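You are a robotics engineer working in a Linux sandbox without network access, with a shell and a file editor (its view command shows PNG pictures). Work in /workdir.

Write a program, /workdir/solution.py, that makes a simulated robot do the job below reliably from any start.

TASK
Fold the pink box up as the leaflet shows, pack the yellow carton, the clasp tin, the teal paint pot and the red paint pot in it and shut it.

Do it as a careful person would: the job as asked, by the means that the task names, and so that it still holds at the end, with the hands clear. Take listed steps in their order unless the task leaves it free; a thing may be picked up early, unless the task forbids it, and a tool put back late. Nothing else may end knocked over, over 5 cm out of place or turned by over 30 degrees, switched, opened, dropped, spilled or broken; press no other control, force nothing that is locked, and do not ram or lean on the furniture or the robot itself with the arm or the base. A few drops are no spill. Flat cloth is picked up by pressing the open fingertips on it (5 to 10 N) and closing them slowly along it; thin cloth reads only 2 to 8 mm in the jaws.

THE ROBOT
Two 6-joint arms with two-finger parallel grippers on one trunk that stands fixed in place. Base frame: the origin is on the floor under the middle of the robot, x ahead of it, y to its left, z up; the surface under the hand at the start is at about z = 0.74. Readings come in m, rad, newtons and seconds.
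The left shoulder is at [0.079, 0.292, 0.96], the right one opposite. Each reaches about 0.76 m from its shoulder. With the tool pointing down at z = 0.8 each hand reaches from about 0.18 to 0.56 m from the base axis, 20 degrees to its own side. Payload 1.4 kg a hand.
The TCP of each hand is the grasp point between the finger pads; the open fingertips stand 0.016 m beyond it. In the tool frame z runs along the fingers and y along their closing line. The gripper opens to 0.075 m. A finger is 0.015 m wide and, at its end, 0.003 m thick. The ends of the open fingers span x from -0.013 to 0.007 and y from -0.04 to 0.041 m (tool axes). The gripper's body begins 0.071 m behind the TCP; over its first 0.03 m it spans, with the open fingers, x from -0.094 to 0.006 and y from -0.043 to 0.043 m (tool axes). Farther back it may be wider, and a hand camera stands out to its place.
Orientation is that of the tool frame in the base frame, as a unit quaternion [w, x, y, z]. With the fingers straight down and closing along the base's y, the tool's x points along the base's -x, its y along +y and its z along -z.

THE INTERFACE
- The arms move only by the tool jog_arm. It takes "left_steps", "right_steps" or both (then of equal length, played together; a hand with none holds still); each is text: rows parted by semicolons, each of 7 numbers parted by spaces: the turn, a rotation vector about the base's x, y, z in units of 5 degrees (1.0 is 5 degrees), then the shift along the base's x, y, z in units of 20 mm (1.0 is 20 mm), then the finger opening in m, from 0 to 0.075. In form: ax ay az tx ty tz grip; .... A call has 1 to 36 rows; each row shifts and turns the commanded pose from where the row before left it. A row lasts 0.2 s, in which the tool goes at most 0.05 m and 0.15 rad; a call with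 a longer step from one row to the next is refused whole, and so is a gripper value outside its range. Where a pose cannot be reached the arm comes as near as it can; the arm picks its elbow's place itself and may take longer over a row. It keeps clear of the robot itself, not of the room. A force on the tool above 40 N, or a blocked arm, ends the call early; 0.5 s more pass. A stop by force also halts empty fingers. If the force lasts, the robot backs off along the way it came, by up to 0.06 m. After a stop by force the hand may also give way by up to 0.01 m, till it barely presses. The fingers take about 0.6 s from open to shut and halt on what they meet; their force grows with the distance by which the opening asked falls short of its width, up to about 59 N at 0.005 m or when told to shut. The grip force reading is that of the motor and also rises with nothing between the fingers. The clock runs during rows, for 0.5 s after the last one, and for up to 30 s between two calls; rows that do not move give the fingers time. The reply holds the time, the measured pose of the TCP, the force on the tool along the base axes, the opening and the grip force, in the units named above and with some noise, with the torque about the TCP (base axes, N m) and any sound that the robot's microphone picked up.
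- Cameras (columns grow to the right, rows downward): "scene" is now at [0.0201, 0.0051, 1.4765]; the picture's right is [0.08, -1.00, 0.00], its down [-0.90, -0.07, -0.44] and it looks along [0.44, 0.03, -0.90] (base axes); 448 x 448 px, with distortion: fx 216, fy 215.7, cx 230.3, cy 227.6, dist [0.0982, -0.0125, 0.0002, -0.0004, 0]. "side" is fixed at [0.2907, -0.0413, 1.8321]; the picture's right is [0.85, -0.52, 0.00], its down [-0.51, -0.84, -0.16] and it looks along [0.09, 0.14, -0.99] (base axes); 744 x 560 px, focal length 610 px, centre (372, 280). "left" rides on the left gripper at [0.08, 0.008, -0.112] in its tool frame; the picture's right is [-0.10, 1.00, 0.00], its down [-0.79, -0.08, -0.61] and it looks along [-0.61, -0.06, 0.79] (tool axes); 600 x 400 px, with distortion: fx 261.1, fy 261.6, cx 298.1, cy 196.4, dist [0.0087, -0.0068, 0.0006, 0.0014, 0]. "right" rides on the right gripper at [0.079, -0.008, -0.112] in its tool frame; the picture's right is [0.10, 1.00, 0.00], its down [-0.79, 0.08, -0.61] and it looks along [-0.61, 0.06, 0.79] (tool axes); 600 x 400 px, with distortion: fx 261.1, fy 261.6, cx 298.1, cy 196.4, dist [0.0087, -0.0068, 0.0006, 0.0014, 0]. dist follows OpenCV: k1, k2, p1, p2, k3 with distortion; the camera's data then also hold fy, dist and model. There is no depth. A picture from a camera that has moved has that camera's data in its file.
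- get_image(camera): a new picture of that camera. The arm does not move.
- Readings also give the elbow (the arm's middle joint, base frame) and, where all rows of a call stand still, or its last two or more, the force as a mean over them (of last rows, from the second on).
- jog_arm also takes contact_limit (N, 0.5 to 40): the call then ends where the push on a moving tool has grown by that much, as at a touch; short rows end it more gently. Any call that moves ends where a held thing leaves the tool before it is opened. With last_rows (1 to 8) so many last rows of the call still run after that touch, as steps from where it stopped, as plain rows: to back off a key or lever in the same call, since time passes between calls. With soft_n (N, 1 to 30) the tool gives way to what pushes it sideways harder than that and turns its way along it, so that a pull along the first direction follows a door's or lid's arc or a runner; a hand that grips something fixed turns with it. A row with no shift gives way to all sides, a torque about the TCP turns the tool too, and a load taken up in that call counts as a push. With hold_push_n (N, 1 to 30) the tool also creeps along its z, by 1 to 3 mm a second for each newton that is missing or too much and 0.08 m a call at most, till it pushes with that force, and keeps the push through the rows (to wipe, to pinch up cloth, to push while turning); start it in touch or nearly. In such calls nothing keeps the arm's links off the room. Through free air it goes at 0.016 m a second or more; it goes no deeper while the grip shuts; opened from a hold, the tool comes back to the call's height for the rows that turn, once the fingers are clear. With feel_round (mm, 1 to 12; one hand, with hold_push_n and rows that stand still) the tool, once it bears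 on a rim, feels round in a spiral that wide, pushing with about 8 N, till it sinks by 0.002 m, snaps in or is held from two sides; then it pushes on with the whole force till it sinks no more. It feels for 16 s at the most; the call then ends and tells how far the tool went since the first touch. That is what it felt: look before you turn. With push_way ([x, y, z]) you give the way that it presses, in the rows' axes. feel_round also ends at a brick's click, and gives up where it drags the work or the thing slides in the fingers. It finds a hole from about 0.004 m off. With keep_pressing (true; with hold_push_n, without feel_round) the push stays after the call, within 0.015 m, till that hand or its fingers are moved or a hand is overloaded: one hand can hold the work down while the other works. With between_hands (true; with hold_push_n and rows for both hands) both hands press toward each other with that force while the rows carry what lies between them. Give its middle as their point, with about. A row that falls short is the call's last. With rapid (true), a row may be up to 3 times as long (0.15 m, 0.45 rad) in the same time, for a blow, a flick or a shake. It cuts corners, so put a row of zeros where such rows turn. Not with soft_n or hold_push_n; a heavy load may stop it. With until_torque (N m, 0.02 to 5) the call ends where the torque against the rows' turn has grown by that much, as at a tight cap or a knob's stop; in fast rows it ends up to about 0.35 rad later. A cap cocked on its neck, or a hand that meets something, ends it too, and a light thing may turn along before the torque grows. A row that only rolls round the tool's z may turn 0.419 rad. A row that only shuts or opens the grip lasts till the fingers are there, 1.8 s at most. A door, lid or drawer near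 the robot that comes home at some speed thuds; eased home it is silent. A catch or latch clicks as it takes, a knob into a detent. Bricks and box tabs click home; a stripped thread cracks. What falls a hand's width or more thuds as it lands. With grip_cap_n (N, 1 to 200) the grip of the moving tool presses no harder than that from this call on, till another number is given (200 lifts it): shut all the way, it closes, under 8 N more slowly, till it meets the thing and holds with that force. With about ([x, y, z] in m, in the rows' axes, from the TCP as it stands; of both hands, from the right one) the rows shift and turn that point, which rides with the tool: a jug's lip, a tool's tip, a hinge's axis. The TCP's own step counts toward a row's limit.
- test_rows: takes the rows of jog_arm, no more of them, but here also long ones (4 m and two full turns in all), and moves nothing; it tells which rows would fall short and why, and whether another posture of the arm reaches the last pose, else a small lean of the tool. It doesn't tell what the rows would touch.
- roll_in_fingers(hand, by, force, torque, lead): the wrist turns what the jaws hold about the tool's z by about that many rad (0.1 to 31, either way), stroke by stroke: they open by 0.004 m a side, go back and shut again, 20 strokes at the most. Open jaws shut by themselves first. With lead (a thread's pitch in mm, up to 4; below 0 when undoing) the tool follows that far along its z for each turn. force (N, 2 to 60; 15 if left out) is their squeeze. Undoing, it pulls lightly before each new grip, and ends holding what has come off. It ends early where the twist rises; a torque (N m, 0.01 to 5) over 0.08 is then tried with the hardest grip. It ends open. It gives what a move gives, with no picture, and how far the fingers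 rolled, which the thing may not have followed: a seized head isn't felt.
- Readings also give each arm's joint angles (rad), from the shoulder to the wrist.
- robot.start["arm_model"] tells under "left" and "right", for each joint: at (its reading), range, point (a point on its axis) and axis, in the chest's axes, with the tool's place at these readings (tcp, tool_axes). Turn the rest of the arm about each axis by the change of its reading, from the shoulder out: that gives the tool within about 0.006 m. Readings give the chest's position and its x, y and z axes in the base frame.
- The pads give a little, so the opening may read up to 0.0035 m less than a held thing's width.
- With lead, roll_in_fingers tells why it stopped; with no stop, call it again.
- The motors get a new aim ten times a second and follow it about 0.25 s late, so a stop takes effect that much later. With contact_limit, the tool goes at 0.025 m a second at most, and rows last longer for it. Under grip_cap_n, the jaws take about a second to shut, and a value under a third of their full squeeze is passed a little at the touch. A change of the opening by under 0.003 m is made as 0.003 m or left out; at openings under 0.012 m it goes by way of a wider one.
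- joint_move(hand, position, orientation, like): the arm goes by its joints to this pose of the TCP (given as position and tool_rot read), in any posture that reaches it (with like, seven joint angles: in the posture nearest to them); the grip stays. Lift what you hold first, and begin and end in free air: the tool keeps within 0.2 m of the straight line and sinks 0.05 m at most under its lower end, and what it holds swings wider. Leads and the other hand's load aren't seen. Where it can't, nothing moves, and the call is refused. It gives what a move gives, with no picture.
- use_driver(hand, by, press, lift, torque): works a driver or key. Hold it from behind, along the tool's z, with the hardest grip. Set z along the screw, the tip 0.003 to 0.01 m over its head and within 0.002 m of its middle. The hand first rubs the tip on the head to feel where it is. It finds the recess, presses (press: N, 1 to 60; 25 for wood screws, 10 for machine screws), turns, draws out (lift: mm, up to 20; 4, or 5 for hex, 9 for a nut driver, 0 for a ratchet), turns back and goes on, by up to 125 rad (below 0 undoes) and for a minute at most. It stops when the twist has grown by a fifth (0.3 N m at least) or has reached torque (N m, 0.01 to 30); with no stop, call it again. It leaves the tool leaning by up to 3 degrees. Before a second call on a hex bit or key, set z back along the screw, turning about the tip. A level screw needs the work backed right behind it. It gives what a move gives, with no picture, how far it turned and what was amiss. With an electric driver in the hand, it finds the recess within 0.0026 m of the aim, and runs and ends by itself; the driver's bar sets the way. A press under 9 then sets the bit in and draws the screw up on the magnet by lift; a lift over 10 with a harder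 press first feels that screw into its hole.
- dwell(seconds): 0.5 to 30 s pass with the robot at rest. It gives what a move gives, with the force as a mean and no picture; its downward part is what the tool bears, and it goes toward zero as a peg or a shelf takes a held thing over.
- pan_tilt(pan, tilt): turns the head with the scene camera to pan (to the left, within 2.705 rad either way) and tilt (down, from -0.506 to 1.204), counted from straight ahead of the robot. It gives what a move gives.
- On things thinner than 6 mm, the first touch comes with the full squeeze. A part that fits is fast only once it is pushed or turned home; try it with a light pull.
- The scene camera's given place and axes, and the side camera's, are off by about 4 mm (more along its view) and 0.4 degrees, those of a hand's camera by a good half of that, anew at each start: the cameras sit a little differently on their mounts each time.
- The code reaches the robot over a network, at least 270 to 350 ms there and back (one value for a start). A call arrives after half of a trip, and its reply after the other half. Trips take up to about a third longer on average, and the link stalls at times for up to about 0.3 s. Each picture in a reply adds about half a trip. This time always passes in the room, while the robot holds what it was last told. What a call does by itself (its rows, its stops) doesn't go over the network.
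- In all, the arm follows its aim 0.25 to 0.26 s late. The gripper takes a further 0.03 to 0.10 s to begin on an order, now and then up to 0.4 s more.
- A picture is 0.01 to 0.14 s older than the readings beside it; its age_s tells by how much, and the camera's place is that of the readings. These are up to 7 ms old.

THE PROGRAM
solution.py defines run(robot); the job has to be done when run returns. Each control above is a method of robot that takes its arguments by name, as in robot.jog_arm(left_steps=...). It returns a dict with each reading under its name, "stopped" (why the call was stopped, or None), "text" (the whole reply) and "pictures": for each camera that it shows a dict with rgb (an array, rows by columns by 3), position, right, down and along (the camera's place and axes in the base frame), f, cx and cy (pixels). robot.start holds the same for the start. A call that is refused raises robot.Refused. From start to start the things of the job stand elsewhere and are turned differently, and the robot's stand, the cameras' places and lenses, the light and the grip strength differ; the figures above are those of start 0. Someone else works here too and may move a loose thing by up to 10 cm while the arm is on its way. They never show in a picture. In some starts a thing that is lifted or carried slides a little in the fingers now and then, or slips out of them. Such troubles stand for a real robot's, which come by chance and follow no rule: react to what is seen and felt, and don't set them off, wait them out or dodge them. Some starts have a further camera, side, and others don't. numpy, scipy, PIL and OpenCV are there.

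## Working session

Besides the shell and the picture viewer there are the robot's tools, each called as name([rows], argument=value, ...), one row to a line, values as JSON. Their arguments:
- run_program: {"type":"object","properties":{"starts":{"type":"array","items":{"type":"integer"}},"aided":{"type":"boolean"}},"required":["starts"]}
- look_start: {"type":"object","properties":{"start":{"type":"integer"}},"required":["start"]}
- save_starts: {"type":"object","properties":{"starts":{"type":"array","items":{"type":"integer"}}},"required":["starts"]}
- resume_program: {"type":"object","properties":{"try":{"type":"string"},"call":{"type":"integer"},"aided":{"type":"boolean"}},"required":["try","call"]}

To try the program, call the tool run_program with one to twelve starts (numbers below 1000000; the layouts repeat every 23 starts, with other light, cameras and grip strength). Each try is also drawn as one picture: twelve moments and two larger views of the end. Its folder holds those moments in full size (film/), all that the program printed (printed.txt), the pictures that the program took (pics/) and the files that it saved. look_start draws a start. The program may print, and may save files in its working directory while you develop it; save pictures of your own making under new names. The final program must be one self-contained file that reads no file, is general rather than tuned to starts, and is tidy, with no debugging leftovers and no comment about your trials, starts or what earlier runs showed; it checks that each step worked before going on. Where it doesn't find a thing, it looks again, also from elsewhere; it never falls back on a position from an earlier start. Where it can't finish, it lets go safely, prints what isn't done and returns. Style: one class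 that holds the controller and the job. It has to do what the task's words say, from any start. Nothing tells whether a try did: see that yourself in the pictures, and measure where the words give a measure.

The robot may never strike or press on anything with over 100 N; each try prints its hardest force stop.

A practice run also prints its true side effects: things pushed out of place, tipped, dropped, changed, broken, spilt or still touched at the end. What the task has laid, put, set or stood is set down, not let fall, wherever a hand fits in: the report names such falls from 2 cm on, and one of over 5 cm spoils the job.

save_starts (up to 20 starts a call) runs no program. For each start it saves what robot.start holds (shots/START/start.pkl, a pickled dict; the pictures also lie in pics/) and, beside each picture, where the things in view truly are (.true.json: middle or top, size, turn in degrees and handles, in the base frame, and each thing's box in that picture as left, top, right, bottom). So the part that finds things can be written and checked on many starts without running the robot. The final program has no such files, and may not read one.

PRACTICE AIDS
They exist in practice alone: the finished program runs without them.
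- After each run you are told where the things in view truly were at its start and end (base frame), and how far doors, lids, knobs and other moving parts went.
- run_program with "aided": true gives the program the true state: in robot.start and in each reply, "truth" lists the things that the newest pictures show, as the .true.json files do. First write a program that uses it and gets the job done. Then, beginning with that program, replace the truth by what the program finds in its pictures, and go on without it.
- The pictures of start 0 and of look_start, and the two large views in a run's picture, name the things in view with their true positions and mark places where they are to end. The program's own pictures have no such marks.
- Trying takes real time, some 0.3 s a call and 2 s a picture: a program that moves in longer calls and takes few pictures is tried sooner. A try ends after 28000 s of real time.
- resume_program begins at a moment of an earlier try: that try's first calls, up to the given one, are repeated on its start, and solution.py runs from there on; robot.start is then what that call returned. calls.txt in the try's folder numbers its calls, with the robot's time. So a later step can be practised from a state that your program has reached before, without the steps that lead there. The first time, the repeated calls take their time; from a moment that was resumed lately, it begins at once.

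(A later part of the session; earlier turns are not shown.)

run_program(starts=[177,178,179,180,181,182,183,184,185,186,187,188])

```text
start 177: the program ran to its end; ended at 1053 s after 528 calls; force stops 0; side effects: none; picture: runs/104_start177/film.png
truly, at the start (base frame, m): pink box middle [0.513, 0.008, 0.741], turned 89.0 degrees; yellow carton middle [0.27, -0.183, 0.753], turned -33.0 degrees; pink box inside top [0.511, 0.008, 0.743], turned 89.0 degrees; clasp tin middle [0.379, -0.196, 0.751], turned -104.0 degrees; teal paint pot middle [0.504, 0.249, 0.756], turned -113.0 degrees; red paint pot middle [0.344, 0.213, 0.756], turned 101.0 degrees; pink box left lid wing middle [0.326, -0.089, 0.742], turned to 0.0 degrees (shut 90.0, open 0.0); pink box left back ear middle [0.418, -0.1, 0.742], turned to 0.0 degrees (shut 90.0, open 0.0); pink box lid middle [0.33, 0.01, 0.742], turned to -0.0 degrees (shut 90.0, open 0.0); pink box lid flap middle [0.245, 0.011, 0.741], turned to 0.0 degrees (shut 90.0, open 0.0); pink box right lid wing middle [0.328, 0.109, 0.742], turned to 0.0 degrees (shut 90.0, open 0.0); pink box back wall middle [0.419, 0.009, 0.742], turned to 0.0 degrees (shut 90.0, open 0.0); pink box left side middle [0.512, -0.102, 0.741], turned to 0.0 degrees (shut 90.0, open 0.0); pink box right back ear middle [0.421, 0.118, 0.741], turned to 0.0 degrees (shut 90.0, open 0.0); pink box right side middle [0.514, 0.117, 0.741], turned to -0.0 degrees (shut 90.0, open 0.0); pink box left front ear middle [0.609, -0.102, 0.741], turned to -0.0 degrees (shut 90.0, open 0.0)
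truly, at the end (base frame, m): pink box middle [0.396, 0.068, 0.741], turned -179.0 degrees; yellow carton middle [0.372, 0.048, 0.756], turned 1.0 degrees; pink box inside top [0.397, 0.066, 0.743], turned -179.0 degrees; clasp tin middle [0.443, 0.051, 0.754], turned -87.0 degrees; teal paint pot middle [0.429, 0.098, 0.759], turned 157.0 degrees; red paint pot middle [0.366, 0.097, 0.759], turned 27.0 degrees; pink box right front ear middle [0.337, 0.135, 0.764], turned to 89.6 degrees (shut 90.0, open 0.0); green clay dish middle [0.24, 0.426, 0.751], turned -90.0 degrees; pink box wall top middle [0.395, 0.136, 0.787], turned to 81.1 degrees (shut 90.0, open 0.0); stepped side panel middle [0.45, 0.432, 0.854], turned -90.0 degrees; pink box front wall middle [0.395, 0.14, 0.764], turned to 89.4 degrees (shut 90.0, open 0.0); price tag middle [0.325, 0.47, 0.765], turned -90.0 degrees; pink box inner wall middle [0.395, 0.133, 0.765], turned to 97.9 degrees (shut 90.0, open 0.0); pink box lid flap middle [0.396, 0.128, 0.762], turned to 85.3 degrees (shut 90.0, open 0.0); pink box right side middle [0.31, 0.067, 0.764], turned to 89.6 degrees (shut 90.0, open 0.0); pink box right lid wing middle [0.317, 0.062, 0.767], turned to 99.7 degrees (shut 90.0, open 0.0)
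truly, parts that move: pink box left lid wing turns from 90 (shut) to 0 (open) degrees: 0 at the start, -0.1 to 172 on the way, 99.6 at the end; pink box left back ear turns from 90 (shut) to 0 (open) degrees: 0 at the start, -19.6 to 164.2 on the way, 89.4 at the end; pink box lid turns from 90 (shut) to 0 (open) degrees: -0 at the start, -0.9 to 94.5 on the way, 94.5 at the end; pink box lid flap turns from 90 (shut) to 0 (open) degrees: 0 at the start, 0 to 117.2 on the way, 85.3 at the end; pink box right lid wing turns from 90 (shut) to 0 (open) degrees: 0 at the start, -0.1 to 172 on the way, 99.7 at the end; pink box back wall turns from 90 (shut) to 0 (open) degrees: 0 at the start, -0.2 to 90.6 on the way, 88.2 at the end; pink box left side turns from 90 (shut) to 0 (open) degrees: 0 at the start, -0.1 to 143.8 on the way, 89.9 at the end; pink box right back ear turns from 90 (shut) to 0 (open) degrees: 0 at the start, -36.4 to 164.4 on the way, 89.4 at the end
The box is folded, packed and shut.

start 178: the program ran to its end; ended at 935 s after 470 calls; force stops 0; side effects: none; picture: runs/104_start178/film.png
truly, at the start (base frame, m): pink box middle [0.431, -0.088, 0.741], turned -88.0 degrees; yellow carton middle [0.358, -0.269, 0.753], turned 17.0 degrees; pink box inside top [0.433, -0.088, 0.743], turned -88.0 degrees; clasp tin middle [0.63, -0.296, 0.751], turned -49.0 degrees; teal paint pot middle [0.507, 0.136, 0.756], turned -34.0 degrees; red paint pot middle [0.482, 0.205, 0.756], turned 104.0 degrees; pink box right front ear middle [0.339, -0.201, 0.741], turned to -0.0 degrees (shut 90.0, open 0.0); pink box right side middle [0.435, -0.197, 0.741], turned to 0.0 degrees (shut 90.0, open 0.0); pink clay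 dish middle [0.34, 0.414, 0.751], turned -90.0 degrees; pink box front wall middle [0.337, -0.092, 0.741], turned to -0.0 degrees (shut 90.0, open 0.0); pink box wall top middle [0.311, -0.093, 0.741], turned to -0.0 degrees (shut 90.0, open 0.0); green cat key ring middle [0.33, 0.537, 0.773], turned -90.0 degrees; pink box inner wall middle [0.285, -0.094, 0.741], turned to 0.0 degrees (shut 90.0, open 0.0); green clay dish middle [0.34, 0.326, 0.751], turned -90.0 degrees; blue bear key ring middle [0.39, 0.537, 0.773], turned -90.0 degrees; price tag middle [0.425, 0.37, 0.765], turned -90.0 degrees
truly, at the end (base frame, m): pink box middle [0.397, 0.033, 0.741], turned -180.0 degrees; yellow carton middle [0.374, 0.015, 0.756], turned 0.0 degrees; pink box inside top [0.397, 0.032, 0.743], turned -180.0 degrees; clasp tin middle [0.445, 0.012, 0.754], turned -49.0 degrees; teal paint pot middle [0.43, 0.062, 0.759], turned -108.0 degrees; red paint pot middle [0.366, 0.063, 0.759], turned 30.0 degrees; green clay dish middle [0.34, 0.326, 0.751], turned -90.0 degrees; pink clay dish middle [0.34, 0.414, 0.751], turned -90.0 degrees; price tag middle [0.425, 0.37, 0.765], turned -90.0 degrees; pink box right front ear middle [0.339, 0.102, 0.764], turned to 89.6 degrees (shut 90.0, open 0.0); pink box wall top middle [0.397, 0.102, 0.787], turned to 81.1 degrees (shut 90.0, open 0.0); card holder middle [0.425, 0.37, 0.747], turned -90.0 degrees; pink box front wall middle [0.397, 0.105, 0.764], turned to 89.4 degrees (shut 90.0, open 0.0); pink box inner wall middle [0.397, 0.098, 0.765], turned to 97.9 degrees (shut 90.0, open 0.0); pink box lid flap middle [0.397, 0.094, 0.762], turned to 86.5 degrees (shut 90.0, open 0.0); pink box right side middle [0.311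, 0.033, 0.764], turned to 89.5 degrees (shut 90.0, open 0.0)
truly, parts that move: pink box right front ear turns from 90 (shut) to 0 (open) degrees: -0 at the start, -23.8 to 148.9 on the way, 89.6 at the end; pink box right side turns from 90 (shut) to 0 (open) degrees: 0 at the start, 0 to 145.3 on the way, 89.5 at the end; pink box front wall turns from 90 (shut) to 0 (open) degrees: -0 at the start, -0 to 90.7 on the way, 89.4 at the end; pink box wall top turns from 90 (shut) to 0 (open) degrees: -0 at the start, -0 to 98.2 on the way, 81.1 at the end; pink box inner wall turns from 90 (shut) to 0 (open) degrees: 0 at the start, 0 to 110.4 on the way, 97.9 at the end; pink box left front ear turns from 90 (shut) to 0 (open) degrees: -0 at the start, -19.7 to 148.9 on the way, 89.6 at the end; pink box left side turns from 90 (shut) to 0 (open) degrees: 0 at the start, -0.1 to 143.7 on the way, 89.8 at the end; pink box back wall turns from 90 (shut) to 0 (open) degrees: -0 at the start, -0 to 90.6 on the way, 89.3 at the end
The box is folded, packed and shut.

start 179: the program ran to its end; ended at 1056 s after 541 calls; force stops 0; side effects: none; picture: runs/104_start179/film.png
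truly, at the start (base frame, m): pink box middle [0.414, -0.018, 0.741], turned -88.0 degrees; yellow carton middle [0.413, -0.213, 0.753], turned -147.0 degrees; pink box inside top [0.415, -0.018, 0.743], turned -88.0 degrees; clasp tin middle [0.691, -0.198, 0.751], turned -95.0 degrees; teal paint pot middle [0.573, 0.161, 0.756], turned 174.0 degrees; red paint pot middle [0.39, 0.242, 0.756], turned -135.0 degrees; folded t-shirt middle [0.45, -0.563, 0.771], turned -89.0 degrees; folded t-shirt middle [0.441, -0.56, 0.75], turned -91.0 degrees; pink box left front ear middle [0.314, 0.088, 0.741], turned to -0.0 degrees (shut 90.0, open 0.0); pink box left side middle [0.411, 0.091, 0.741], turned to 0.0 degrees (shut 90.0, open 0.0); pink box left back ear middle [0.504, 0.093, 0.741], turned to 0.0 degrees (shut 90.0, open 0.0); pink box front wall middle [0.319, -0.021, 0.741], turned to -0.0 degrees (shut 90.0, open 0.0); pink box wall top middle [0.294, -0.022, 0.741], turned to -0.0 degrees (shut 90.0, open 0.0); pink box inner wall middle [0.268, -0.023, 0.741], turned to -0.0 degrees (shut 90.0, open 0.0); green clay dish middle [0.34, 0.426, 0.751], turned -90.0 degrees; pink box back wall middle [0.508, -0.016, 0.741], turned to -0.0 degrees (shut 90.0, open 0.0)
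truly, at the end (base frame, m): pink box middle [0.405, 0.058, 0.741], turned 180.0 degrees; yellow carton middle [0.382, 0.037, 0.756], turned 179.0 degrees; pink box inside top [0.405, 0.056, 0.743], turned 180.0 degrees; clasp tin middle [0.45, 0.035, 0.754], turned -65.0 degrees; teal paint pot middle [0.439, 0.088, 0.759], turned 98.0 degrees; red paint pot middle [0.373, 0.089, 0.759], turned 150.0 degrees; pink box right front ear middle [0.347, 0.126, 0.764], turned to 89.6 degrees (shut 90.0, open 0.0); green clay dish middle [0.34, 0.426, 0.751], turned -90.0 degrees; pink box wall top middle [0.405, 0.126, 0.787], turned to 80.7 degrees (shut 90.0, open 0.0); pink box front wall middle [0.405, 0.129, 0.764], turned to 89.4 degrees (shut 90.0, open 0.0); pink box inner wall middle [0.405, 0.122, 0.765], turned to 98.3 degrees (shut 90.0, open 0.0); pink box lid flap middle [0.405, 0.118, 0.762], turned to 84.4 degrees (shut 90.0, open 0.0); pink box right side middle [0.318, 0.058, 0.764], turned to 89.7 degrees (shut 90.0, open 0.0); pink box right lid wing middle [0.325, 0.053, 0.766], turned to 99.2 degrees (shut 90.0, open 0.0); pink clay dish middle [0.34, 0.514, 0.751], turned -90.0 degrees; pink box lid middle [0.405, 0.051, 0.783], turned to 95.2 degrees (shut 90.0, open 0.0)
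truly, parts that move: pink box left front ear turns from 90 (shut) to 0 (open) degrees: -0 at the start, -20.5 to 148.3 on the way, 89.6 at the end; pink box left side turns from 90 (shut) to 0 (open) degrees: 0 at the start, 0 to 144 on the way, 89.7 at the end; pink box left back ear turns from 90 (shut) to 0 (open) degrees: 0 at the start, -20.5 to 161.9 on the way, 89.4 at the end; pink box front wall turns from 90 (shut) to 0 (open) degrees: -0 at the start, -0 to 90.7 on the way, 89.4 at the end; pink box wall top turns from 90 (shut) to 0 (open) degrees: -0 at the start, -0 to 98.4 on the way, 80.7 at the end; pink box inner wall turns from 90 (shut) to 0 (open) degrees: -0 at the start, -0 to 108.9 on the way, 98.3 at the end; pink box back wall turns from 90 (shut) to 0 (open) degrees: -0 at the start, -0 to 90.5 on the way, 87.6 at the end; pink box right front ear turns from 90 (shut) to 0 (open) degrees: -0 at the start, -50.3 to 146.9 on the way, 89.6 at the end
The box is folded, packed and shut.

start 180: the program ran to its end; ended at 940 s after 479 calls; force stops 0; side effects: none; picture: runs/104_start180/film.png
truly, at the start (base frame, m): pink box middle [0.346, 0.019, 0.741], turned -67.0 degrees; yellow carton middle [0.33, -0.341, 0.753], turned 138.0 degrees; pink box inside top [0.348, 0.02, 0.743], turned -67.0 degrees; clasp tin middle [0.259, -0.2, 0.751], turned -175.0 degrees; teal paint pot middle [0.304, 0.242, 0.756], turned 37.0 degrees; red paint pot middle [0.416, 0.271, 0.756], turned 64.0 degrees; pink box right front ear middle [0.299, -0.119, 0.741], turned to -0.0 degrees (shut 90.0, open 0.0); pink box right side middle [0.388, -0.081, 0.741], turned to 0.0 degrees (shut 90.0, open 0.0); pink box left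 side middle [0.304, 0.12, 0.741], turned to 0.0 degrees (shut 90.0, open 0.0); pink box left back ear middle [0.391, 0.156, 0.741], turned to 0.0 degrees (shut 90.0, open 0.0); pink box left front ear middle [0.215, 0.083, 0.741], turned to -0.0 degrees (shut 90.0, open 0.0); pink box right back ear middle [0.475, -0.045, 0.741], turned to 0.0 degrees (shut 90.0, open 0.0); pink box front wall middle [0.259, -0.017, 0.741], turned to -0.0 degrees (shut 90.0, open 0.0); pink box wall top middle [0.235, -0.027, 0.741], turned to -0.0 degrees (shut 90.0, open 0.0); pink box inner wall middle [0.212, -0.037, 0.741], turned to 0.0 degrees (shut 90.0, open 0.0); pink box back wall middle [0.433, 0.056, 0.741], turned to -0.0 degrees (shut 90.0, open 0.0)
truly, at the end (base frame, m): pink box middle [0.394, 0.036, 0.741], turned -179.0 degrees; yellow carton middle [0.367, 0.017, 0.756], turned -179.0 degrees; pink box inside top [0.394, 0.034, 0.743], turned -179.0 degrees; clasp tin middle [0.436, 0.016, 0.754], turned 95.0 degrees; teal paint pot middle [0.426, 0.066, 0.759], turned 8.0 degrees; red paint pot middle [0.362, 0.065, 0.759], turned -26.0 degrees; green clay dish middle [0.24, 0.376, 0.751], turned -90.0 degrees; stepped side panel middle [0.45, 0.382, 0.854], turned -90.0 degrees; price tag middle [0.325, 0.42, 0.765], turned -90.0 degrees; card holder middle [0.325, 0.42, 0.747], turned -90.0 degrees; pink box right front ear middle [0.335, 0.104, 0.764], turned to 89.6 degrees (shut 90.0, open 0.0); pink box wall top middle [0.393, 0.104, 0.787], turned to 82.3 degrees (shut 90.0, open 0.0); pink clay dish middle [0.24, 0.464, 0.751], turned -90.0 degrees; stepped side panel middle [0.45, 0.458, 0.854], turned -90.0 degrees; pink box front wall middle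 [0.393, 0.108, 0.764], turned to 89.4 degrees (shut 90.0, open 0.0); pink box inner wall middle [0.393, 0.101, 0.765], turned to 96.8 degrees (shut 90.0, open 0.0)
truly, parts that move: pink box right front ear turns from 90 (shut) to 0 (open) degrees: -0 at the start, -21.9 to 149.1 on the way, 89.6 at the end; pink box right side turns from 90 (shut) to 0 (open) degrees: 0 at the start, -0.1 to 144.9 on the way, 89.6 at the end; pink box left side turns from 90 (shut) to 0 (open) degrees: 0 at the start, 0 to 142.2 on the way, 89.9 at the end; pink box left back ear turns from 90 (shut) to 0 (open) degrees: 0 at the start, -15.7 to 164.6 on the way, 89.4 at the end; pink box left front ear turns from 90 (shut) to 0 (open) degrees: -0 at the start, -15.7 to 149.6 on the way, 89.6 at the end; pink box right back ear turns from 90 (shut) to 0 (open) degrees: 0 at the start, -21.9 to 164.3 on the way, 89.4 at the end; pink box front wall turns from 90 (shut) to 0 (open) degrees: -0 at the start, -0 to 90.7 on the way, 89.4 at the end; pink box wall top turns from 90 (shut) to 0 (open) degrees: -0 at the start, -0 to 98.6 on the way, 82.3 at the end
The box is folded, packed and shut.

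start 181: the program ran to its end; ended at 996 s after 510 calls; force stops 0; side effects: none; picture: runs/104_start181/film.png
truly, at the start (base frame, m): pink box middle [0.438, -0.089, 0.741], turned -101.0 degrees; yellow carton middle [0.438, -0.274, 0.753], turned -158.0 degrees; pink box inside top [0.44, -0.089, 0.743], turned -101.0 degrees; clasp tin middle [0.557, -0.315, 0.751], turned -36.0 degrees; teal paint pot middle [0.574, 0.114, 0.756], turned 104.0 degrees; red paint pot middle [0.61, 0.053, 0.756], turned 150.0 degrees; price tag middle [0.425, 0.42, 0.765], turned -90.0 degrees; pink clay dish middle [0.34, 0.464, 0.751], turned -90.0 degrees; card holder middle [0.425, 0.42, 0.747], turned -90.0 degrees; stepped side panel middle [0.55, 0.458, 0.854], turned -90.0 degrees; green clay dish middle [0.34, 0.376, 0.751], turned -90.0 degrees; green cat key ring middle [0.33, 0.587, 0.773], turned -90.0 degrees; blue bear key ring middle [0.39, 0.587, 0.773], turned -90.0 degrees; stepped side panel middle [0.55, 0.382, 0.854], turned -90.0 degrees; pink box right front ear middle [0.323, -0.178, 0.741], turned to -0.0 degrees (shut 90.0, open 0.0); pink box right side middle [0.418, -0.196, 0.741], turned to 0.0 degrees (shut 90.0, open 0.0)
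truly, at the end (base frame, m): pink box middle [0.407, 0.03, 0.741], turned -179.0 degrees; yellow carton middle [0.382, 0.009, 0.756], turned -179.0 degrees; pink box inside top [0.407, 0.028, 0.743], turned -179.0 degrees; clasp tin middle [0.45, 0.01, 0.754], turned -36.0 degrees; teal paint pot middle [0.438, 0.061, 0.759], turned 29.0 degrees; red paint pot middle [0.375, 0.058, 0.759], turned 90.0 degrees; green clay dish middle [0.34, 0.376, 0.751], turned -90.0 degrees; pink box right front ear middle [0.348, 0.098, 0.764], turned to 89.6 degrees (shut 90.0, open 0.0); pink box wall top middle [0.406, 0.099, 0.787], turned to 80.2 degrees (shut 90.0, open 0.0); price tag middle [0.425, 0.42, 0.765], turned -90.0 degrees; pink clay dish middle [0.34, 0.464, 0.751], turned -90.0 degrees; pink box front wall middle [0.406, 0.102, 0.764], turned to 89.4 degrees (shut 90.0, open 0.0); card holder middle [0.425, 0.42, 0.747], turned -90.0 degrees; pink box inner wall middle [0.406, 0.095, 0.765], turned to 98.7 degrees (shut 90.0, open 0.0); pink box lid flap middle [0.406, 0.09, 0.762], turned to 84.3 degrees (shut 90.0, open 0.0); pink box right back ear middle [0.346, -0.039, 0.764], turned to 89.7 degrees (shut 90.0, open 0.0)
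truly, parts that move: pink box right front ear turns from 90 (shut) to 0 (open) degrees: -0 at the start, -31.9 to 149.6 on the way, 89.6 at the end; pink box right side turns from 90 (shut) to 0 (open) degrees: 0 at the start, 0 to 148.1 on the way, 89.7 at the end; pink box inner wall turns from 90 (shut) to 0 (open) degrees: 0 at the start, 0 to 101.4 on the way, 98.7 at the end; pink box wall top turns from 90 (shut) to 0 (open) degrees: -0 at the start, -0 to 98.3 on the way, 80.2 at the end; pink box front wall turns from 90 (shut) to 0 (open) degrees: -0 at the start, -0 to 90.7 on the way, 89.4 at the end; pink box left front ear turns from 90 (shut) to 0 (open) degrees: -0 at the start, -39.6 to 150.8 on the way, 89.6 at the end; pink box left side turns from 90 (shut) to 0 (open) degrees: 0 at the start, -0.1 to 150.2 on the way, 90.7 at the end; pink box back wall turns from 90 (shut) to 0 (open) degrees: -0 at the start, -0 to 90.6 on the way, 87.5 at the end
The box is folded, packed and shut.

start 182: the program ran to its end; ended at 935 s after 460 calls; force stops 0; side effects: none; picture: runs/104_start182/film.png
truly, at the start (base frame, m): pink box middle [0.36, -0.1, 0.741], turned -54.0 degrees; yellow carton middle [0.644, -0.253, 0.753], turned 62.0 degrees; pink box inside top [0.361, -0.099, 0.743], turned -54.0 degrees; clasp tin middle [0.316, -0.311, 0.751], turned 44.0 degrees; teal paint pot middle [0.26, 0.159, 0.756], turned -152.0 degrees; red paint pot middle [0.509, 0.193, 0.756], turned 75.0 degrees; pink box left side middle [0.296, -0.012, 0.741], turned to 0.0 degrees (shut 90.0, open 0.0); pink box front wall middle [0.284, -0.156, 0.741], turned to -0.0 degrees (shut 90.0, open 0.0); pink box left back ear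 middle [0.371, 0.043, 0.741], turned to 0.0 degrees (shut 90.0, open 0.0); pink box wall top middle [0.263, -0.171, 0.741], turned to -0.0 degrees (shut 90.0, open 0.0); pink box inner wall middle [0.243, -0.187, 0.741], turned to -0.0 degrees (shut 90.0, open 0.0); pink box left front ear middle [0.218, -0.07, 0.741], turned to -0.0 degrees (shut 90.0, open 0.0); pink box right front ear middle [0.346, -0.246, 0.741], turned to -0.0 degrees (shut 90.0, open 0.0); pink box right side middle [0.425, -0.189, 0.741], turned to 0.0 degrees (shut 90.0, open 0.0); pink box left lid wing middle [0.452, 0.089, 0.741], turned to 0.0 degrees (shut 90.0, open 0.0); pink box back wall middle [0.436, -0.045, 0.741], turned to -0.0 degrees (shut 90.0, open 0.0)
truly, at the end (base frame, m): pink box middle [0.404, 0.035, 0.741], turned -179.0 degrees; yellow carton middle [0.376, 0.018, 0.756], turned 2.0 degrees; pink box inside top [0.404, 0.034, 0.743], turned -179.0 degrees; teal paint pot middle [0.433, 0.068, 0.759], turned -166.0 degrees; red paint pot middle [0.371, 0.067, 0.759], turned 3.0 degrees; green clay dish middle [0.29, 0.376, 0.751], turned -90.0 degrees; pink clay dish middle [0.29, 0.464, 0.751], turned -90.0 degrees; stepped side panel middle [0.5, 0.382, 0.854], turned -90.0 degrees; pink box wall top middle [0.402, 0.104, 0.787], turned to 81.3 degrees (shut 90.0, open 0.0); card holder middle [0.375, 0.42, 0.747], turned -90.0 degrees; pink box front wall middle [0.402, 0.107, 0.764], turned to 89.4 degrees (shut 90.0, open 0.0); pink box inner wall middle [0.402, 0.1, 0.765], turned to 97.6 degrees (shut 90.0, open 0.0); pink box lid flap middle [0.403, 0.096, 0.765], turned to 85.4 degrees (shut 90.0, open 0.0); stepped side panel middle [0.5, 0.458, 0.854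], turned -90.0 degrees; pink box right side middle [0.317, 0.034, 0.764], turned to 89.5 degrees (shut 90.0, open 0.0); pink box right lid wing middle [0.325, 0.029, 0.768], turned to 99.9 degrees (shut 90.0, open 0.0)
truly, parts that move: pink box left side turns from 90 (shut) to 0 (open) degrees: 0 at the start, 0 to 142.3 on the way, 89.7 at the end; pink box front wall turns from 90 (shut) to 0 (open) degrees: -0 at the start, -0 to 90.7 on the way, 89.4 at the end; pink box left back ear turns from 90 (shut) to 0 (open) degrees: 0 at the start, -15.2 to 163.2 on the way, 89.4 at the end; pink box wall top turns from 90 (shut) to 0 (open) degrees: -0 at the start, -0 to 98.3 on the way, 81.3 at the end; pink box inner wall turns from 90 (shut) to 0 (open) degrees: -0 at the start, -0 to 107.6 on the way, 97.6 at the end; pink box left front ear turns from 90 (shut) to 0 (open) degrees: -0 at the start, -15.2 to 147.3 on the way, 89.6 at the end; pink box right front ear turns from 90 (shut) to 0 (open) degrees: -0 at the start, -42.1 to 150.3 on the way, 89.6 at the end; pink box right side turns from 90 (shut) to 0 (open) degrees: 0 at the start, 0 to 150.8 on the way, 89.5 at the end
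The box is folded, packed and shut.

start 183: the program ran to its end; ended at 906 s after 456 calls; force stops 0; side effects: none; picture: runs/104_start183/film.png
truly, at the start (base frame, m): pink box middle [0.387, -0.064, 0.741], turned -96.0 degrees; yellow carton middle [0.344, -0.337, 0.753], turned 98.0 degrees; pink box inside top [0.389, -0.064, 0.743], turned -96.0 degrees; clasp tin middle [0.594, -0.331, 0.751], turned -149.0 degrees; teal paint pot middle [0.314, 0.225, 0.756], turned -138.0 degrees; red paint pot middle [0.442, 0.177, 0.756], turned 129.0 degrees; pink box left front ear middle [0.301, 0.054, 0.741], turned to -0.0 degrees (shut 90.0, open 0.0); pink box left side middle [0.398, 0.045, 0.741], turned to 0.0 degrees (shut 90.0, open 0.0); pink box right front ear middle [0.28, -0.163, 0.741], turned to -0.0 degrees (shut 90.0, open 0.0); pink box right side middle [0.376, -0.172, 0.741], turned to 0.0 degrees (shut 90.0, open 0.0); pink box front wall middle [0.293, -0.054, 0.741], turned to -0.0 degrees (shut 90.0, open 0.0); pink box wall top middle [0.267, -0.052, 0.741], turned to -0.0 degrees (shut 90.0, open 0.0); pink box inner wall middle [0.242, -0.05, 0.741], turned to 0.0 degrees (shut 90.0, open 0.0); pink box left back ear middle [0.491, 0.036, 0.741], turned to 0.0 degrees (shut 90.0, open 0.0); green clay dish middle [0.29, 0.326, 0.751], turned -90.0 degrees; pink box right back ear middle [0.47, -0.181, 0.741], turned to 0.0 degrees (shut 90.0, open 0.0)
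truly, at the end (base frame, m): pink box middle [0.401, 0.031, 0.741], turned -179.0 degrees; yellow carton middle [0.375, 0.011, 0.756], turned -179.0 degrees; pink box inside top [0.401, 0.03, 0.743], turned -179.0 degrees; clasp tin middle [0.444, 0.012, 0.754], turned -149.0 degrees; teal paint pot middle [0.434, 0.062, 0.759], turned 178.0 degrees; red paint pot middle [0.371, 0.061, 0.759], turned 55.0 degrees; green clay dish middle [0.29, 0.326, 0.751], turned -90.0 degrees; price tag middle [0.375, 0.37, 0.765], turned -90.0 degrees; pink clay dish middle [0.29, 0.414, 0.751], turned -90.0 degrees; card holder middle [0.375, 0.37, 0.747], turned -90.0 degrees; stepped side panel middle [0.5, 0.332, 0.854], turned -90.0 degrees; pink box right front ear middle [0.342, 0.099, 0.764], turned to 89.6 degrees (shut 90.0, open 0.0); pink box wall top middle [0.4, 0.1, 0.787], turned to 81.9 degrees (shut 90.0, open 0.0); stepped side panel middle [0.5, 0.408, 0.854], turned -90.0 degrees; pink box front wall middle [0.4, 0.103, 0.764], turned to 89.4 degrees (shut 90.0, open 0.0); pink box inner wall middle [0.4, 0.096, 0.765], turned to 97.1 degrees (shut 90.0, open 0.0)
truly, parts that move: pink box left front ear turns from 90 (shut) to 0 (open) degrees: -0 at the start, -21.1 to 151.1 on the way, 89.6 at the end; pink box left side turns from 90 (shut) to 0 (open) degrees: 0 at the start, -0.1 to 144.2 on the way, 89.8 at the end; pink box right front ear turns from 90 (shut) to 0 (open) degrees: -0 at the start, -37.7 to 142.8 on the way, 89.6 at the end; pink box right side turns from 90 (shut) to 0 (open) degrees: 0 at the start, 0 to 149.7 on the way, 89.3 at the end; pink box front wall turns from 90 (shut) to 0 (open) degrees: -0 at the start, -0 to 90.7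 on the way, 89.4 at the end; pink box wall top turns from 90 (shut) to 0 (open) degrees: -0 at the start, -0 to 98.5 on the way, 81.9 at the end; pink box inner wall turns from 90 (shut) to 0 (open) degrees: 0 at the start, 0 to 108.5 on the way, 97.1 at the end; pink box left back ear turns from 90 (shut) to 0 (open) degrees: 0 at the start, -21.1 to 164.7 on the way, 89.6 at the end
The box is folded, packed and shut.

start 184: the program ran to its end; ended at 924 s after 474 calls; force stops 0; side effects: none; picture: runs/104_start184/film.png
truly, at the start (base frame, m): pink box middle [0.428, 0.017, 0.741], turned -59.0 degrees; yellow carton middle [0.317, -0.244, 0.753], turned -25.0 degrees; pink box inside top [0.429, 0.018, 0.743], turned -59.0 degrees; clasp tin middle [0.495, -0.202, 0.751], turned -50.0 degrees; teal paint pot middle [0.39, 0.206, 0.756], turned -142.0 degrees; red paint pot middle [0.271, 0.267, 0.756], turned 106.0 degrees; pink box left side middle [0.372, 0.111, 0.741], turned to 0.0 degrees (shut 90.0, open 0.0); pink box inner wall middle [0.303, -0.058, 0.741], turned to 0.0 degrees (shut 90.0, open 0.0); pink box wall top middle [0.325, -0.045, 0.741], turned to -0.0 degrees (shut 90.0, open 0.0); pink box right front ear middle [0.401, -0.126, 0.741], turned to -0.0 degrees (shut 90.0, open 0.0); pink box front wall middle [0.347, -0.032, 0.741], turned to -0.0 degrees (shut 90.0, open 0.0); pink box left back ear middle [0.453, 0.158, 0.741], turned to 0.0 degrees (shut 90.0, open 0.0); pink box left front ear middle [0.289, 0.061, 0.741], turned to -0.0 degrees (shut 90.0, open 0.0); pink box back wall middle [0.509, 0.065, 0.741], turned to -0.0 degrees (shut 90.0, open 0.0); pink box right side middle [0.484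, -0.077, 0.741], turned to 0.0 degrees (shut 90.0, open 0.0); pink box left lid wing middle [0.537, 0.197, 0.741], turned to 0.0 degrees (shut 90.0, open 0.0)
truly, at the end (base frame, m): pink box middle [0.396, 0.065, 0.741], turned -180.0 degrees; yellow carton middle [0.369, 0.046, 0.756], turned 1.0 degrees; pink box inside top [0.396, 0.064, 0.743], turned -180.0 degrees; clasp tin middle [0.441, 0.047, 0.754], turned -63.0 degrees; teal paint pot middle [0.428, 0.096, 0.759], turned 144.0 degrees; red paint pot middle [0.364, 0.094, 0.759], turned 81.0 degrees; green clay dish middle [0.29, 0.426, 0.751], turned -90.0 degrees; pink box wall top middle [0.396, 0.134, 0.787], turned to 82.4 degrees (shut 90.0, open 0.0); pink box front wall middle [0.396, 0.137, 0.764], turned to 89.4 degrees (shut 90.0, open 0.0); pink box inner wall middle [0.396, 0.13, 0.765], turned to 96.6 degrees (shut 90.0, open 0.0); pink box lid flap middle [0.396, 0.126, 0.763], turned to 85.8 degrees (shut 90.0, open 0.0); pink box right side middle [0.309, 0.065, 0.764], turned to 89.5 degrees (shut 90.0, open 0.0); pink box right lid wing middle [0.317, 0.061, 0.767], turned to 99.7 degrees (shut 90.0, open 0.0); stepped side panel middle [0.5, 0.432, 0.854], turned -90.0 degrees; pink box lid middle [0.396, 0.059, 0.784], turned to 94.0 degrees (shut 90.0, open 0.0); card holder middle [0.375, 0.47, 0.747], turned -90.0 degrees
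truly, parts that move: pink box left side turns from 90 (shut) to 0 (open) degrees: 0 at the start, 0 to 143.4 on the way, 89.7 at the end; pink box inner wall turns from 90 (shut) to 0 (open) degrees: 0 at the start, 0 to 107.6 on the way, 96.6 at the end; pink box wall top turns from 90 (shut) to 0 (open) degrees: -0 at the start, -0 to 98.1 on the way, 82.4 at the end; pink box right front ear turns from 90 (shut) to 0 (open) degrees: -0 at the start, -30.5 to 149.9 on the way, 89.6 at the end; pink box front wall turns from 90 (shut) to 0 (open) degrees: -0 at the start, -0 to 90.7 on the way, 89.4 at the end; pink box left back ear turns from 90 (shut) to 0 (open) degrees: 0 at the start, -18.2 to 167.4 on the way, 89.4 at the end; pink box left front ear turns from 90 (shut) to 0 (open) degrees: -0 at the start, -18.2 to 149.5 on the way, 89.6 at the end; pink box back wall turns from 90 (shut) to 0 (open) degrees: -0 at the start, -0 to 90.6 on the way, 88.2 at the end
The box is folded, packed and shut.

start 185: the program ran to its end; ended at 997 s after 506 calls; force stops 0; side effects: none; picture: runs/104_start185/film.png
truly, at the start (base frame, m): pink box middle [0.461, 0.035, 0.741], turned -91.0 degrees; yellow carton middle [0.366, -0.161, 0.753], turned -152.0 degrees; pink box inside top [0.462, 0.035, 0.743], turned -91.0 degrees; clasp tin middle [0.68, -0.177, 0.751], turned 92.0 degrees; teal paint pot middle [0.405, 0.264, 0.756], turned -136.0 degrees; red paint pot middle [0.564, 0.198, 0.756], turned 179.0 degrees; pink box right front ear middle [0.361, -0.072, 0.741], turned to -0.0 degrees (shut 90.0, open 0.0); pink box right side middle [0.458, -0.074, 0.741], turned to 0.0 degrees (shut 90.0, open 0.0); pink box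 inner wall middle [0.315, 0.039, 0.741], turned to 0.0 degrees (shut 90.0, open 0.0); pink box wall top middle [0.341, 0.038, 0.741], turned to -0.0 degrees (shut 90.0, open 0.0); pink box front wall middle [0.367, 0.037, 0.741], turned to -0.0 degrees (shut 90.0, open 0.0); pink box right back ear middle [0.552, -0.076, 0.741], turned to 0.0 degrees (shut 90.0, open 0.0); pink box left front ear middle [0.367, 0.146, 0.741], turned to -0.0 degrees (shut 90.0, open 0.0); pink box left side middle [0.464, 0.144, 0.741], turned to 0.0 degrees (shut 90.0, open 0.0); pink box back wall middle [0.555, 0.032, 0.741], turned to -0.0 degrees (shut 90.0, open 0.0); pink box right lid wing middle [0.644, -0.069, 0.741], turned to 0.0 degrees (shut 90.0, open 0.0)
truly, at the end (base frame, m): pink box middle [0.406, 0.108, 0.741], turned 180.0 degrees; yellow carton middle [0.383, 0.09, 0.756], turned 180.0 degrees; pink box inside top [0.406, 0.106, 0.743], turned 180.0 degrees; clasp tin middle [0.454, 0.085, 0.754], turned 76.0 degrees; teal paint pot middle [0.443, 0.14, 0.759], turned 118.0 degrees; red paint pot middle [0.378, 0.14, 0.759], turned 103.0 degrees; pink box wall top middle [0.406, 0.176, 0.787], turned to 81.2 degrees (shut 90.0, open 0.0); pink box right side middle [0.319, 0.108, 0.764], turned to 89.4 degrees (shut 90.0, open 0.0); pink box front wall middle [0.406, 0.18, 0.764], turned to 89.4 degrees (shut 90.0, open 0.0); pink box right lid wing middle [0.327, 0.105, 0.767], turned to 99.7 degrees (shut 90.0, open 0.0); pink box inner wall middle [0.406, 0.173, 0.765], turned to 97.8 degrees (shut 90.0, open 0.0); pink box lid flap middle [0.406, 0.169, 0.763], turned to 87.1 degrees (shut 90.0, open 0.0); pink box lid middle [0.406, 0.102, 0.784],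 turned to 92.9 degrees (shut 90.0, open 0.0); green clay dish middle [0.34, 0.476, 0.751], turned -90.0 degrees; pink box left front ear middle [0.464, 0.176, 0.764], turned to 89.6 degrees (shut 90.0, open 0.0); pink box right back ear middle [0.344, 0.039, 0.764], turned to 89.5 degrees (shut 90.0, open 0.0)
truly, parts that move: pink box right front ear turns from 90 (shut) to 0 (open) degrees: -0 at the start, -46.9 to 151.9 on the way, 89.6 at the end; pink box right side turns from 90 (shut) to 0 (open) degrees: 0 at the start, 0 to 151.8 on the way, 89.4 at the end; pink box inner wall turns from 90 (shut) to 0 (open) degrees: 0 at the start, 0 to 108.8 on the way, 97.8 at the end; pink box wall top turns from 90 (shut) to 0 (open) degrees: -0 at the start, -0 to 98.5 on the way, 81.2 at the end; pink box front wall turns from 90 (shut) to 0 (open) degrees: -0 at the start, -0 to 90.8 on the way, 89.4 at the end; pink box right back ear turns from 90 (shut) to 0 (open) degrees: 0 at the start, -46.8 to 161.8 on the way, 89.5 at the end; pink box left front ear turns from 90 (shut) to 0 (open) degrees: -0 at the start, -16.1 to 151.3 on the way, 89.6 at the end; pink box left side turns from 90 (shut) to 0 (open) degrees: 0 at the start, 0 to 142.3 on the way, 89.4 at the end
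The box is folded, packed and shut.

start 186: the program ran to its end; ended at 964 s after 540 calls; force stops 0; side effects: none; picture: runs/104_start186/film.png
truly, at the start (base frame, m): pink box middle [0.422, -0.108, 0.741], turned -71.0 degrees; yellow carton middle [0.358, -0.302, 0.753], turned 151.0 degrees; pink box inside top [0.423, -0.108, 0.743], turned -71.0 degrees; clasp tin middle [0.526, -0.367, 0.751], turned -172.0 degrees; teal paint pot middle [0.354, 0.064, 0.756], turned 128.0 degrees; red paint pot middle [0.516, 0.096, 0.756], turned -149.0 degrees; pink box left side middle [0.386, -0.005, 0.741], turned to 0.0 degrees (shut 90.0, open 0.0); pink box left front ear middle [0.295, -0.036, 0.741], turned to -0.0 degrees (shut 90.0, open 0.0); pink box left back ear middle [0.475, 0.025, 0.741], turned to 0.0 degrees (shut 90.0, open 0.0); pink box right front ear middle [0.365, -0.242, 0.741], turned to -0.0 degrees (shut 90.0, open 0.0); pink box inner wall middle [0.284, -0.155, 0.741], turned to 0.0 degrees (shut 90.0, open 0.0); pink box wall top middle [0.308, -0.147, 0.741], turned to -0.0 degrees (shut 90.0, open 0.0); pink box front wall middle [0.332, -0.138, 0.741], turned to -0.0 degrees (shut 90.0, open 0.0); pink box right side middle [0.457, -0.211, 0.741], turned to 0.0 degrees (shut 90.0, open 0.0); pink box back wall middle [0.511, -0.078, 0.741], turned to -0.0 degrees (shut 90.0, open 0.0); pink box left lid wing middle [0.566, 0.045, 0.741], turned to 0.0 degrees (shut 90.0, open 0.0)
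truly, at the end (base frame, m): pink box middle [0.401, 0.04, 0.741], turned 180.0 degrees; yellow carton middle [0.373, 0.022, 0.756], turned -180.0 degrees; pink box inside top [0.401, 0.038, 0.743], turned 180.0 degrees; clasp tin middle [0.441, 0.021, 0.754], turned -157.0 degrees; teal paint pot middle [0.433, 0.07, 0.759], turned 83.0 degrees; red paint pot middle [0.37, 0.071, 0.759], turned 154.0 degrees; green clay dish middle [0.29, 0.326, 0.751], turned -90.0 degrees; price tag middle [0.375, 0.37, 0.765], turned -90.0 degrees; pink clay dish middle [0.29, 0.414, 0.751], turned -90.0 degrees; card holder middle [0.375, 0.37, 0.747], turned -90.0 degrees; stepped side panel middle [0.5, 0.332, 0.854], turned -90.0 degrees; pink box wall top middle [0.401, 0.109, 0.787], turned to 80.8 degrees (shut 90.0, open 0.0); stepped side panel middle [0.5, 0.408, 0.854], turned -90.0 degrees; pink box front wall middle [0.401, 0.112, 0.764], turned to 89.4 degrees (shut 90.0, open 0.0); pink box inner wall middle [0.401, 0.105, 0.765], turned to 98.2 degrees (shut 90.0, open 0.0); pink box lid flap middle [0.401, 0.1, 0.764], turned to 85.0 degrees (shut 90.0, open 0.0)
truly, parts that move: pink box left side turns from 90 (shut) to 0 (open) degrees: 0 at the start, 0 to 145.4 on the way, 90.1 at the end; pink box left front ear turns from 90 (shut) to 0 (open) degrees: -0 at the start, -23.8 to 151.5 on the way, 89.6 at the end; pink box left back ear turns from 90 (shut) to 0 (open) degrees: 0 at the start, -23.8 to 162 on the way, 89.4 at the end; pink box right front ear turns from 90 (shut) to 0 (open) degrees: -0 at the start, -33.3 to 153.9 on the way, 89.6 at the end; pink box inner wall turns from 90 (shut) to 0 (open) degrees: 0 at the start, 0 to 100.6 on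 the way, 98.2 at the end; pink box wall top turns from 90 (shut) to 0 (open) degrees: -0 at the start, -0 to 98.3 on the way, 80.8 at the end; pink box front wall turns from 90 (shut) to 0 (open) degrees: -0 at the start, -0 to 91 on the way, 89.4 at the end; pink box right side turns from 90 (shut) to 0 (open) degrees: 0 at the start, -0.1 to 148.4 on the way, 89.6 at the end
The box is folded, packed and shut.

start 187: the program ran to its end; ended at 944 s after 467 calls; force stops 0; side effects: none; picture: runs/104_start187/film.png
truly, at the start (base frame, m): pink box middle [0.363, 0.109, 0.741], turned -77.0 degrees; yellow carton middle [0.327, -0.183, 0.753], turned -67.0 degrees; pink box inside top [0.365, 0.11, 0.743], turned -77.0 degrees; clasp tin middle [0.424, -0.08, 0.751], turned -44.0 degrees; teal paint pot middle [0.538, 0.335, 0.756], turned -155.0 degrees; red paint pot middle [0.379, 0.368, 0.756], turned 161.0 degrees; pink box left side middle [0.339, 0.216, 0.741], turned to 0.0 degrees (shut 90.0, open 0.0); pink box right front ear middle [0.293, -0.018, 0.741], turned to -0.0 degrees (shut 90.0, open 0.0); pink box left front ear middle [0.245, 0.195, 0.741], turned to -0.0 degrees (shut 90.0, open 0.0); pink box right side middle [0.387, 0.003, 0.741], turned to 0.0 degrees (shut 90.0, open 0.0); pink box left back ear middle [0.431, 0.236, 0.741], turned to 0.0 degrees (shut 90.0, open 0.0); pink box front wall middle [0.271, 0.089, 0.741], turned to -0.0 degrees (shut 90.0, open 0.0); pink box back wall middle [0.455, 0.13, 0.741], turned to -0.0 degrees (shut 90.0, open 0.0); pink box wall top middle [0.246, 0.083, 0.741], turned to -0.0 degrees (shut 90.0, open 0.0); pink box right back ear middle [0.479, 0.024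, 0.741], turned to 0.0 degrees (shut 90.0, open 0.0); pink box inner wall middle [0.221, 0.077, 0.741], turned to -0.0 degrees (shut 90.0, open 0.0)
truly, at the end (base frame, m): pink box middle [0.4, 0.103, 0.741], turned 180.0 degrees; yellow carton middle [0.374, 0.083, 0.756], turned 0.0 degrees; pink box inside top [0.4, 0.101, 0.743], turned 180.0 degrees; clasp tin middle [0.441, 0.083, 0.754], turned -74.0 degrees; teal paint pot middle [0.434, 0.133, 0.759], turned 115.0 degrees; red paint pot middle [0.37, 0.136, 0.759], turned 56.0 degrees; pink box wall top middle [0.4, 0.172, 0.787], turned to 81.4 degrees (shut 90.0, open 0.0); pink box front wall middle [0.4, 0.175, 0.764], turned to 89.4 degrees (shut 90.0, open 0.0); pink box right side middle [0.313, 0.103, 0.764], turned to 89.5 degrees (shut 90.0, open 0.0); pink box inner wall middle [0.4, 0.168, 0.765], turned to 97.6 degrees (shut 90.0, open 0.0); pink box right lid wing middle [0.32, 0.099, 0.767], turned to 99.4 degrees (shut 90.0, open 0.0); pink box lid flap middle [0.4, 0.164, 0.763], turned to 86.1 degrees (shut 90.0, open 0.0); pink box lid middle [0.4, 0.097, 0.784], turned to 93.9 degrees (shut 90.0, open 0.0); green clay dish middle [0.29, 0.476, 0.751], turned -90.0 degrees; pink box left front ear middle [0.458, 0.171, 0.764], turned to 89.6 degrees (shut 90.0, open 0.0); pink box right back ear middle [0.338, 0.035, 0.764], turned to 89.5 degrees (shut 90.0, open 0.0)
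truly, parts that move: pink box left side turns from 90 (shut) to 0 (open) degrees: 0 at the start, 0 to 143.4 on the way, 89.6 at the end; pink box right front ear turns from 90 (shut) to 0 (open) degrees: -0 at the start, -36.6 to 150.6 on the way, 89.6 at the end; pink box left front ear turns from 90 (shut) to 0 (open) degrees: -0 at the start, -19 to 150 on the way, 89.6 at the end; pink box right side turns from 90 (shut) to 0 (open) degrees: 0 at the start, -0.1 to 149.5 on the way, 89.5 at the end; pink box left back ear turns from 90 (shut) to 0 (open) degrees: 0 at the start, -19 to 163.4 on the way, 89.5 at the end; pink box front wall turns from 90 (shut) to 0 (open) degrees: -0 at the start, -0 to 90.7 on the way, 89.4 at the end; pink box back wall turns from 90 (shut) to 0 (open) degrees: -0 at the start, -0.4 to 90.6 on the way, 88.6 at the end; pink box wall top turns from 90 (shut) to 0 (open) degrees: -0 at the start, -0 to 98.5 on the way, 81.4 at the end
The box is folded, packed and shut.

start 188: the program ran to its end; ended at 1024 s after 512 calls; force stops 0; side effects: none; picture: runs/104_start188/film.png
truly, at the start (base frame, m): pink box middle [0.548, 0.127, 0.741], turned 77.0 degrees; yellow carton middle [0.392, -0.309, 0.753], turned 87.0 degrees; pink box inside top [0.546, 0.127, 0.743], turned 77.0 degrees; clasp tin middle [0.321, -0.142, 0.751], turned -121.0 degrees; teal paint pot middle [0.286, 0.299, 0.756], turned 28.0 degrees; red paint pot middle [0.439, -0.088, 0.756], turned 172.0 degrees; pink box lid flap middle [0.287, 0.186, 0.741], turned to 0.0 degrees (shut 90.0, open 0.0); pink box lid middle [0.369, 0.167, 0.741], turned to 0.0 degrees (shut 90.0, open 0.0); pink box left lid wing middle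 [0.345, 0.071, 0.741], turned to 0.0 degrees (shut 90.0, open 0.0); pink box left back ear middle [0.433, 0.041, 0.741], turned to 0.0 degrees (shut 90.0, open 0.0); pink box right lid wing middle [0.388, 0.264, 0.741], turned to 0.0 degrees (shut 90.0, open 0.0); pink box back wall middle [0.456, 0.148, 0.741], turned to -0.0 degrees (shut 90.0, open 0.0); pink box left side middle [0.524, 0.02, 0.741], turned to 0.0 degrees (shut 90.0, open 0.0); pink box right back ear middle [0.48, 0.254, 0.741], turned to 0.0 degrees (shut 90.0, open 0.0); pink box left front ear middle [0.618, -0.001, 0.741], turned to -0.0 degrees (shut 90.0, open 0.0); green clay dish middle [0.29, 0.426, 0.751], turned -90.0 degrees
truly, at the end (base frame, m): pink box middle [0.402, 0.058, 0.741], turned -179.0 degrees; yellow carton middle [0.376, 0.039, 0.756], turned 1.0 degrees; pink box inside top [0.402, 0.056, 0.743], turned -179.0 degrees; clasp tin middle [0.445, 0.039, 0.754], turned -136.0 degrees; teal paint pot middle [0.433, 0.087, 0.759], turned -1.0 degrees; red paint pot middle [0.37, 0.086, 0.759], turned 132.0 degrees; green clay dish middle [0.29, 0.426, 0.751], turned -90.0 degrees; pink box wall top middle [0.401, 0.126, 0.787], turned to 81.5 degrees (shut 90.0, open 0.0); pink box front wall middle [0.401, 0.13, 0.764], turned to 89.4 degrees (shut 90.0, open 0.0); pink box inner wall middle [0.401, 0.123, 0.765], turned to 97.5 degrees (shut 90.0, open 0.0); price tag middle [0.375, 0.47, 0.765], turned -90.0 degrees; pink box lid flap middle [0.401, 0.118, 0.762], turned to 85.5 degrees (shut 90.0, open 0.0); pink box right side middle [0.315, 0.057, 0.764], turned to 89.6 degrees (shut 90.0, open 0.0); stepped side panel middle [0.5, 0.432, 0.854], turned -90.0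 degrees; pink box right lid wing middle [0.323, 0.053, 0.767], turned to 99.6 degrees (shut 90.0, open 0.0); card holder middle [0.375, 0.47, 0.747], turned -90.0 degrees
truly, parts that move: pink box lid flap turns from 90 (shut) to 0 (open) degrees: 0 at the start, 0 to 113 on the way, 85.5 at the end; pink box lid turns from 90 (shut) to 0 (open) degrees: 0 at the start, -0.6 to 94.4 on the way, 94.4 at the end; pink box left lid wing turns from 90 (shut) to 0 (open) degrees: 0 at the start, -0.2 to 172 on the way, 99.4 at the end; pink box left back ear turns from 90 (shut) to 0 (open) degrees: 0 at the start, -26 to 163.6 on the way, 89.4 at the end; pink box right lid wing turns from 90 (shut) to 0 (open) degrees: 0 at the start, 0 to 172 on the way, 99.6 at the end; pink box back wall turns from 90 (shut) to 0 (open) degrees: -0 at the start, -0.1 to 90.5 on the way, 88.3 at the end; pink box left side turns from 90 (shut) to 0 (open) degrees: 0 at the start, -0.1 to 146.5 on the way, 89.7 at the end; pink box right back ear turns from 90 (shut) to 0 (open) degrees: 0 at the start, -35.8 to 165.3 on the way, 89.4 at the end
The box is folded, packed and shut.
```

```bash
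cd /workdir && cat /tmp/sh.py; ls runs/104_start182/pics | grep png | tail -12; ls runs/104_start182 runs/104_start182/film
```

```text
import sys; sys.path.insert(0,'/workdir')
from devlib import *
run=sys.argv[1]; ims=[]
for n in sys.argv[2:]:
    f=glob.glob(f'/workdir/runs/{run}/pics/{int(n):03d}_*.png')[0]
    im=np.array(Image.open(f).convert('RGB')); cv2.putText(im,n,(5,20),0,0.7,(255,0,0),2); ims.append(im)
sheet(ims)
404_right.png
416_right.png
419_right.png
421_right.png
435_right.png
440_left.png
443_left.png
457_right.png
460_left.png
462_left.png
475_right.png
504_right.png
runs/104_start182:
calls.txt
film
film.png
pics
printed.txt
solution.py

runs/104_start182/film:
00_0s.png
01_34s.png
02_79s.png
03_117s.png
04_168s.png
05_240s.png
06_335s.png
07_460s.png
08_633s.png
09_718s.png
10_839s.png
11_935s.png
```

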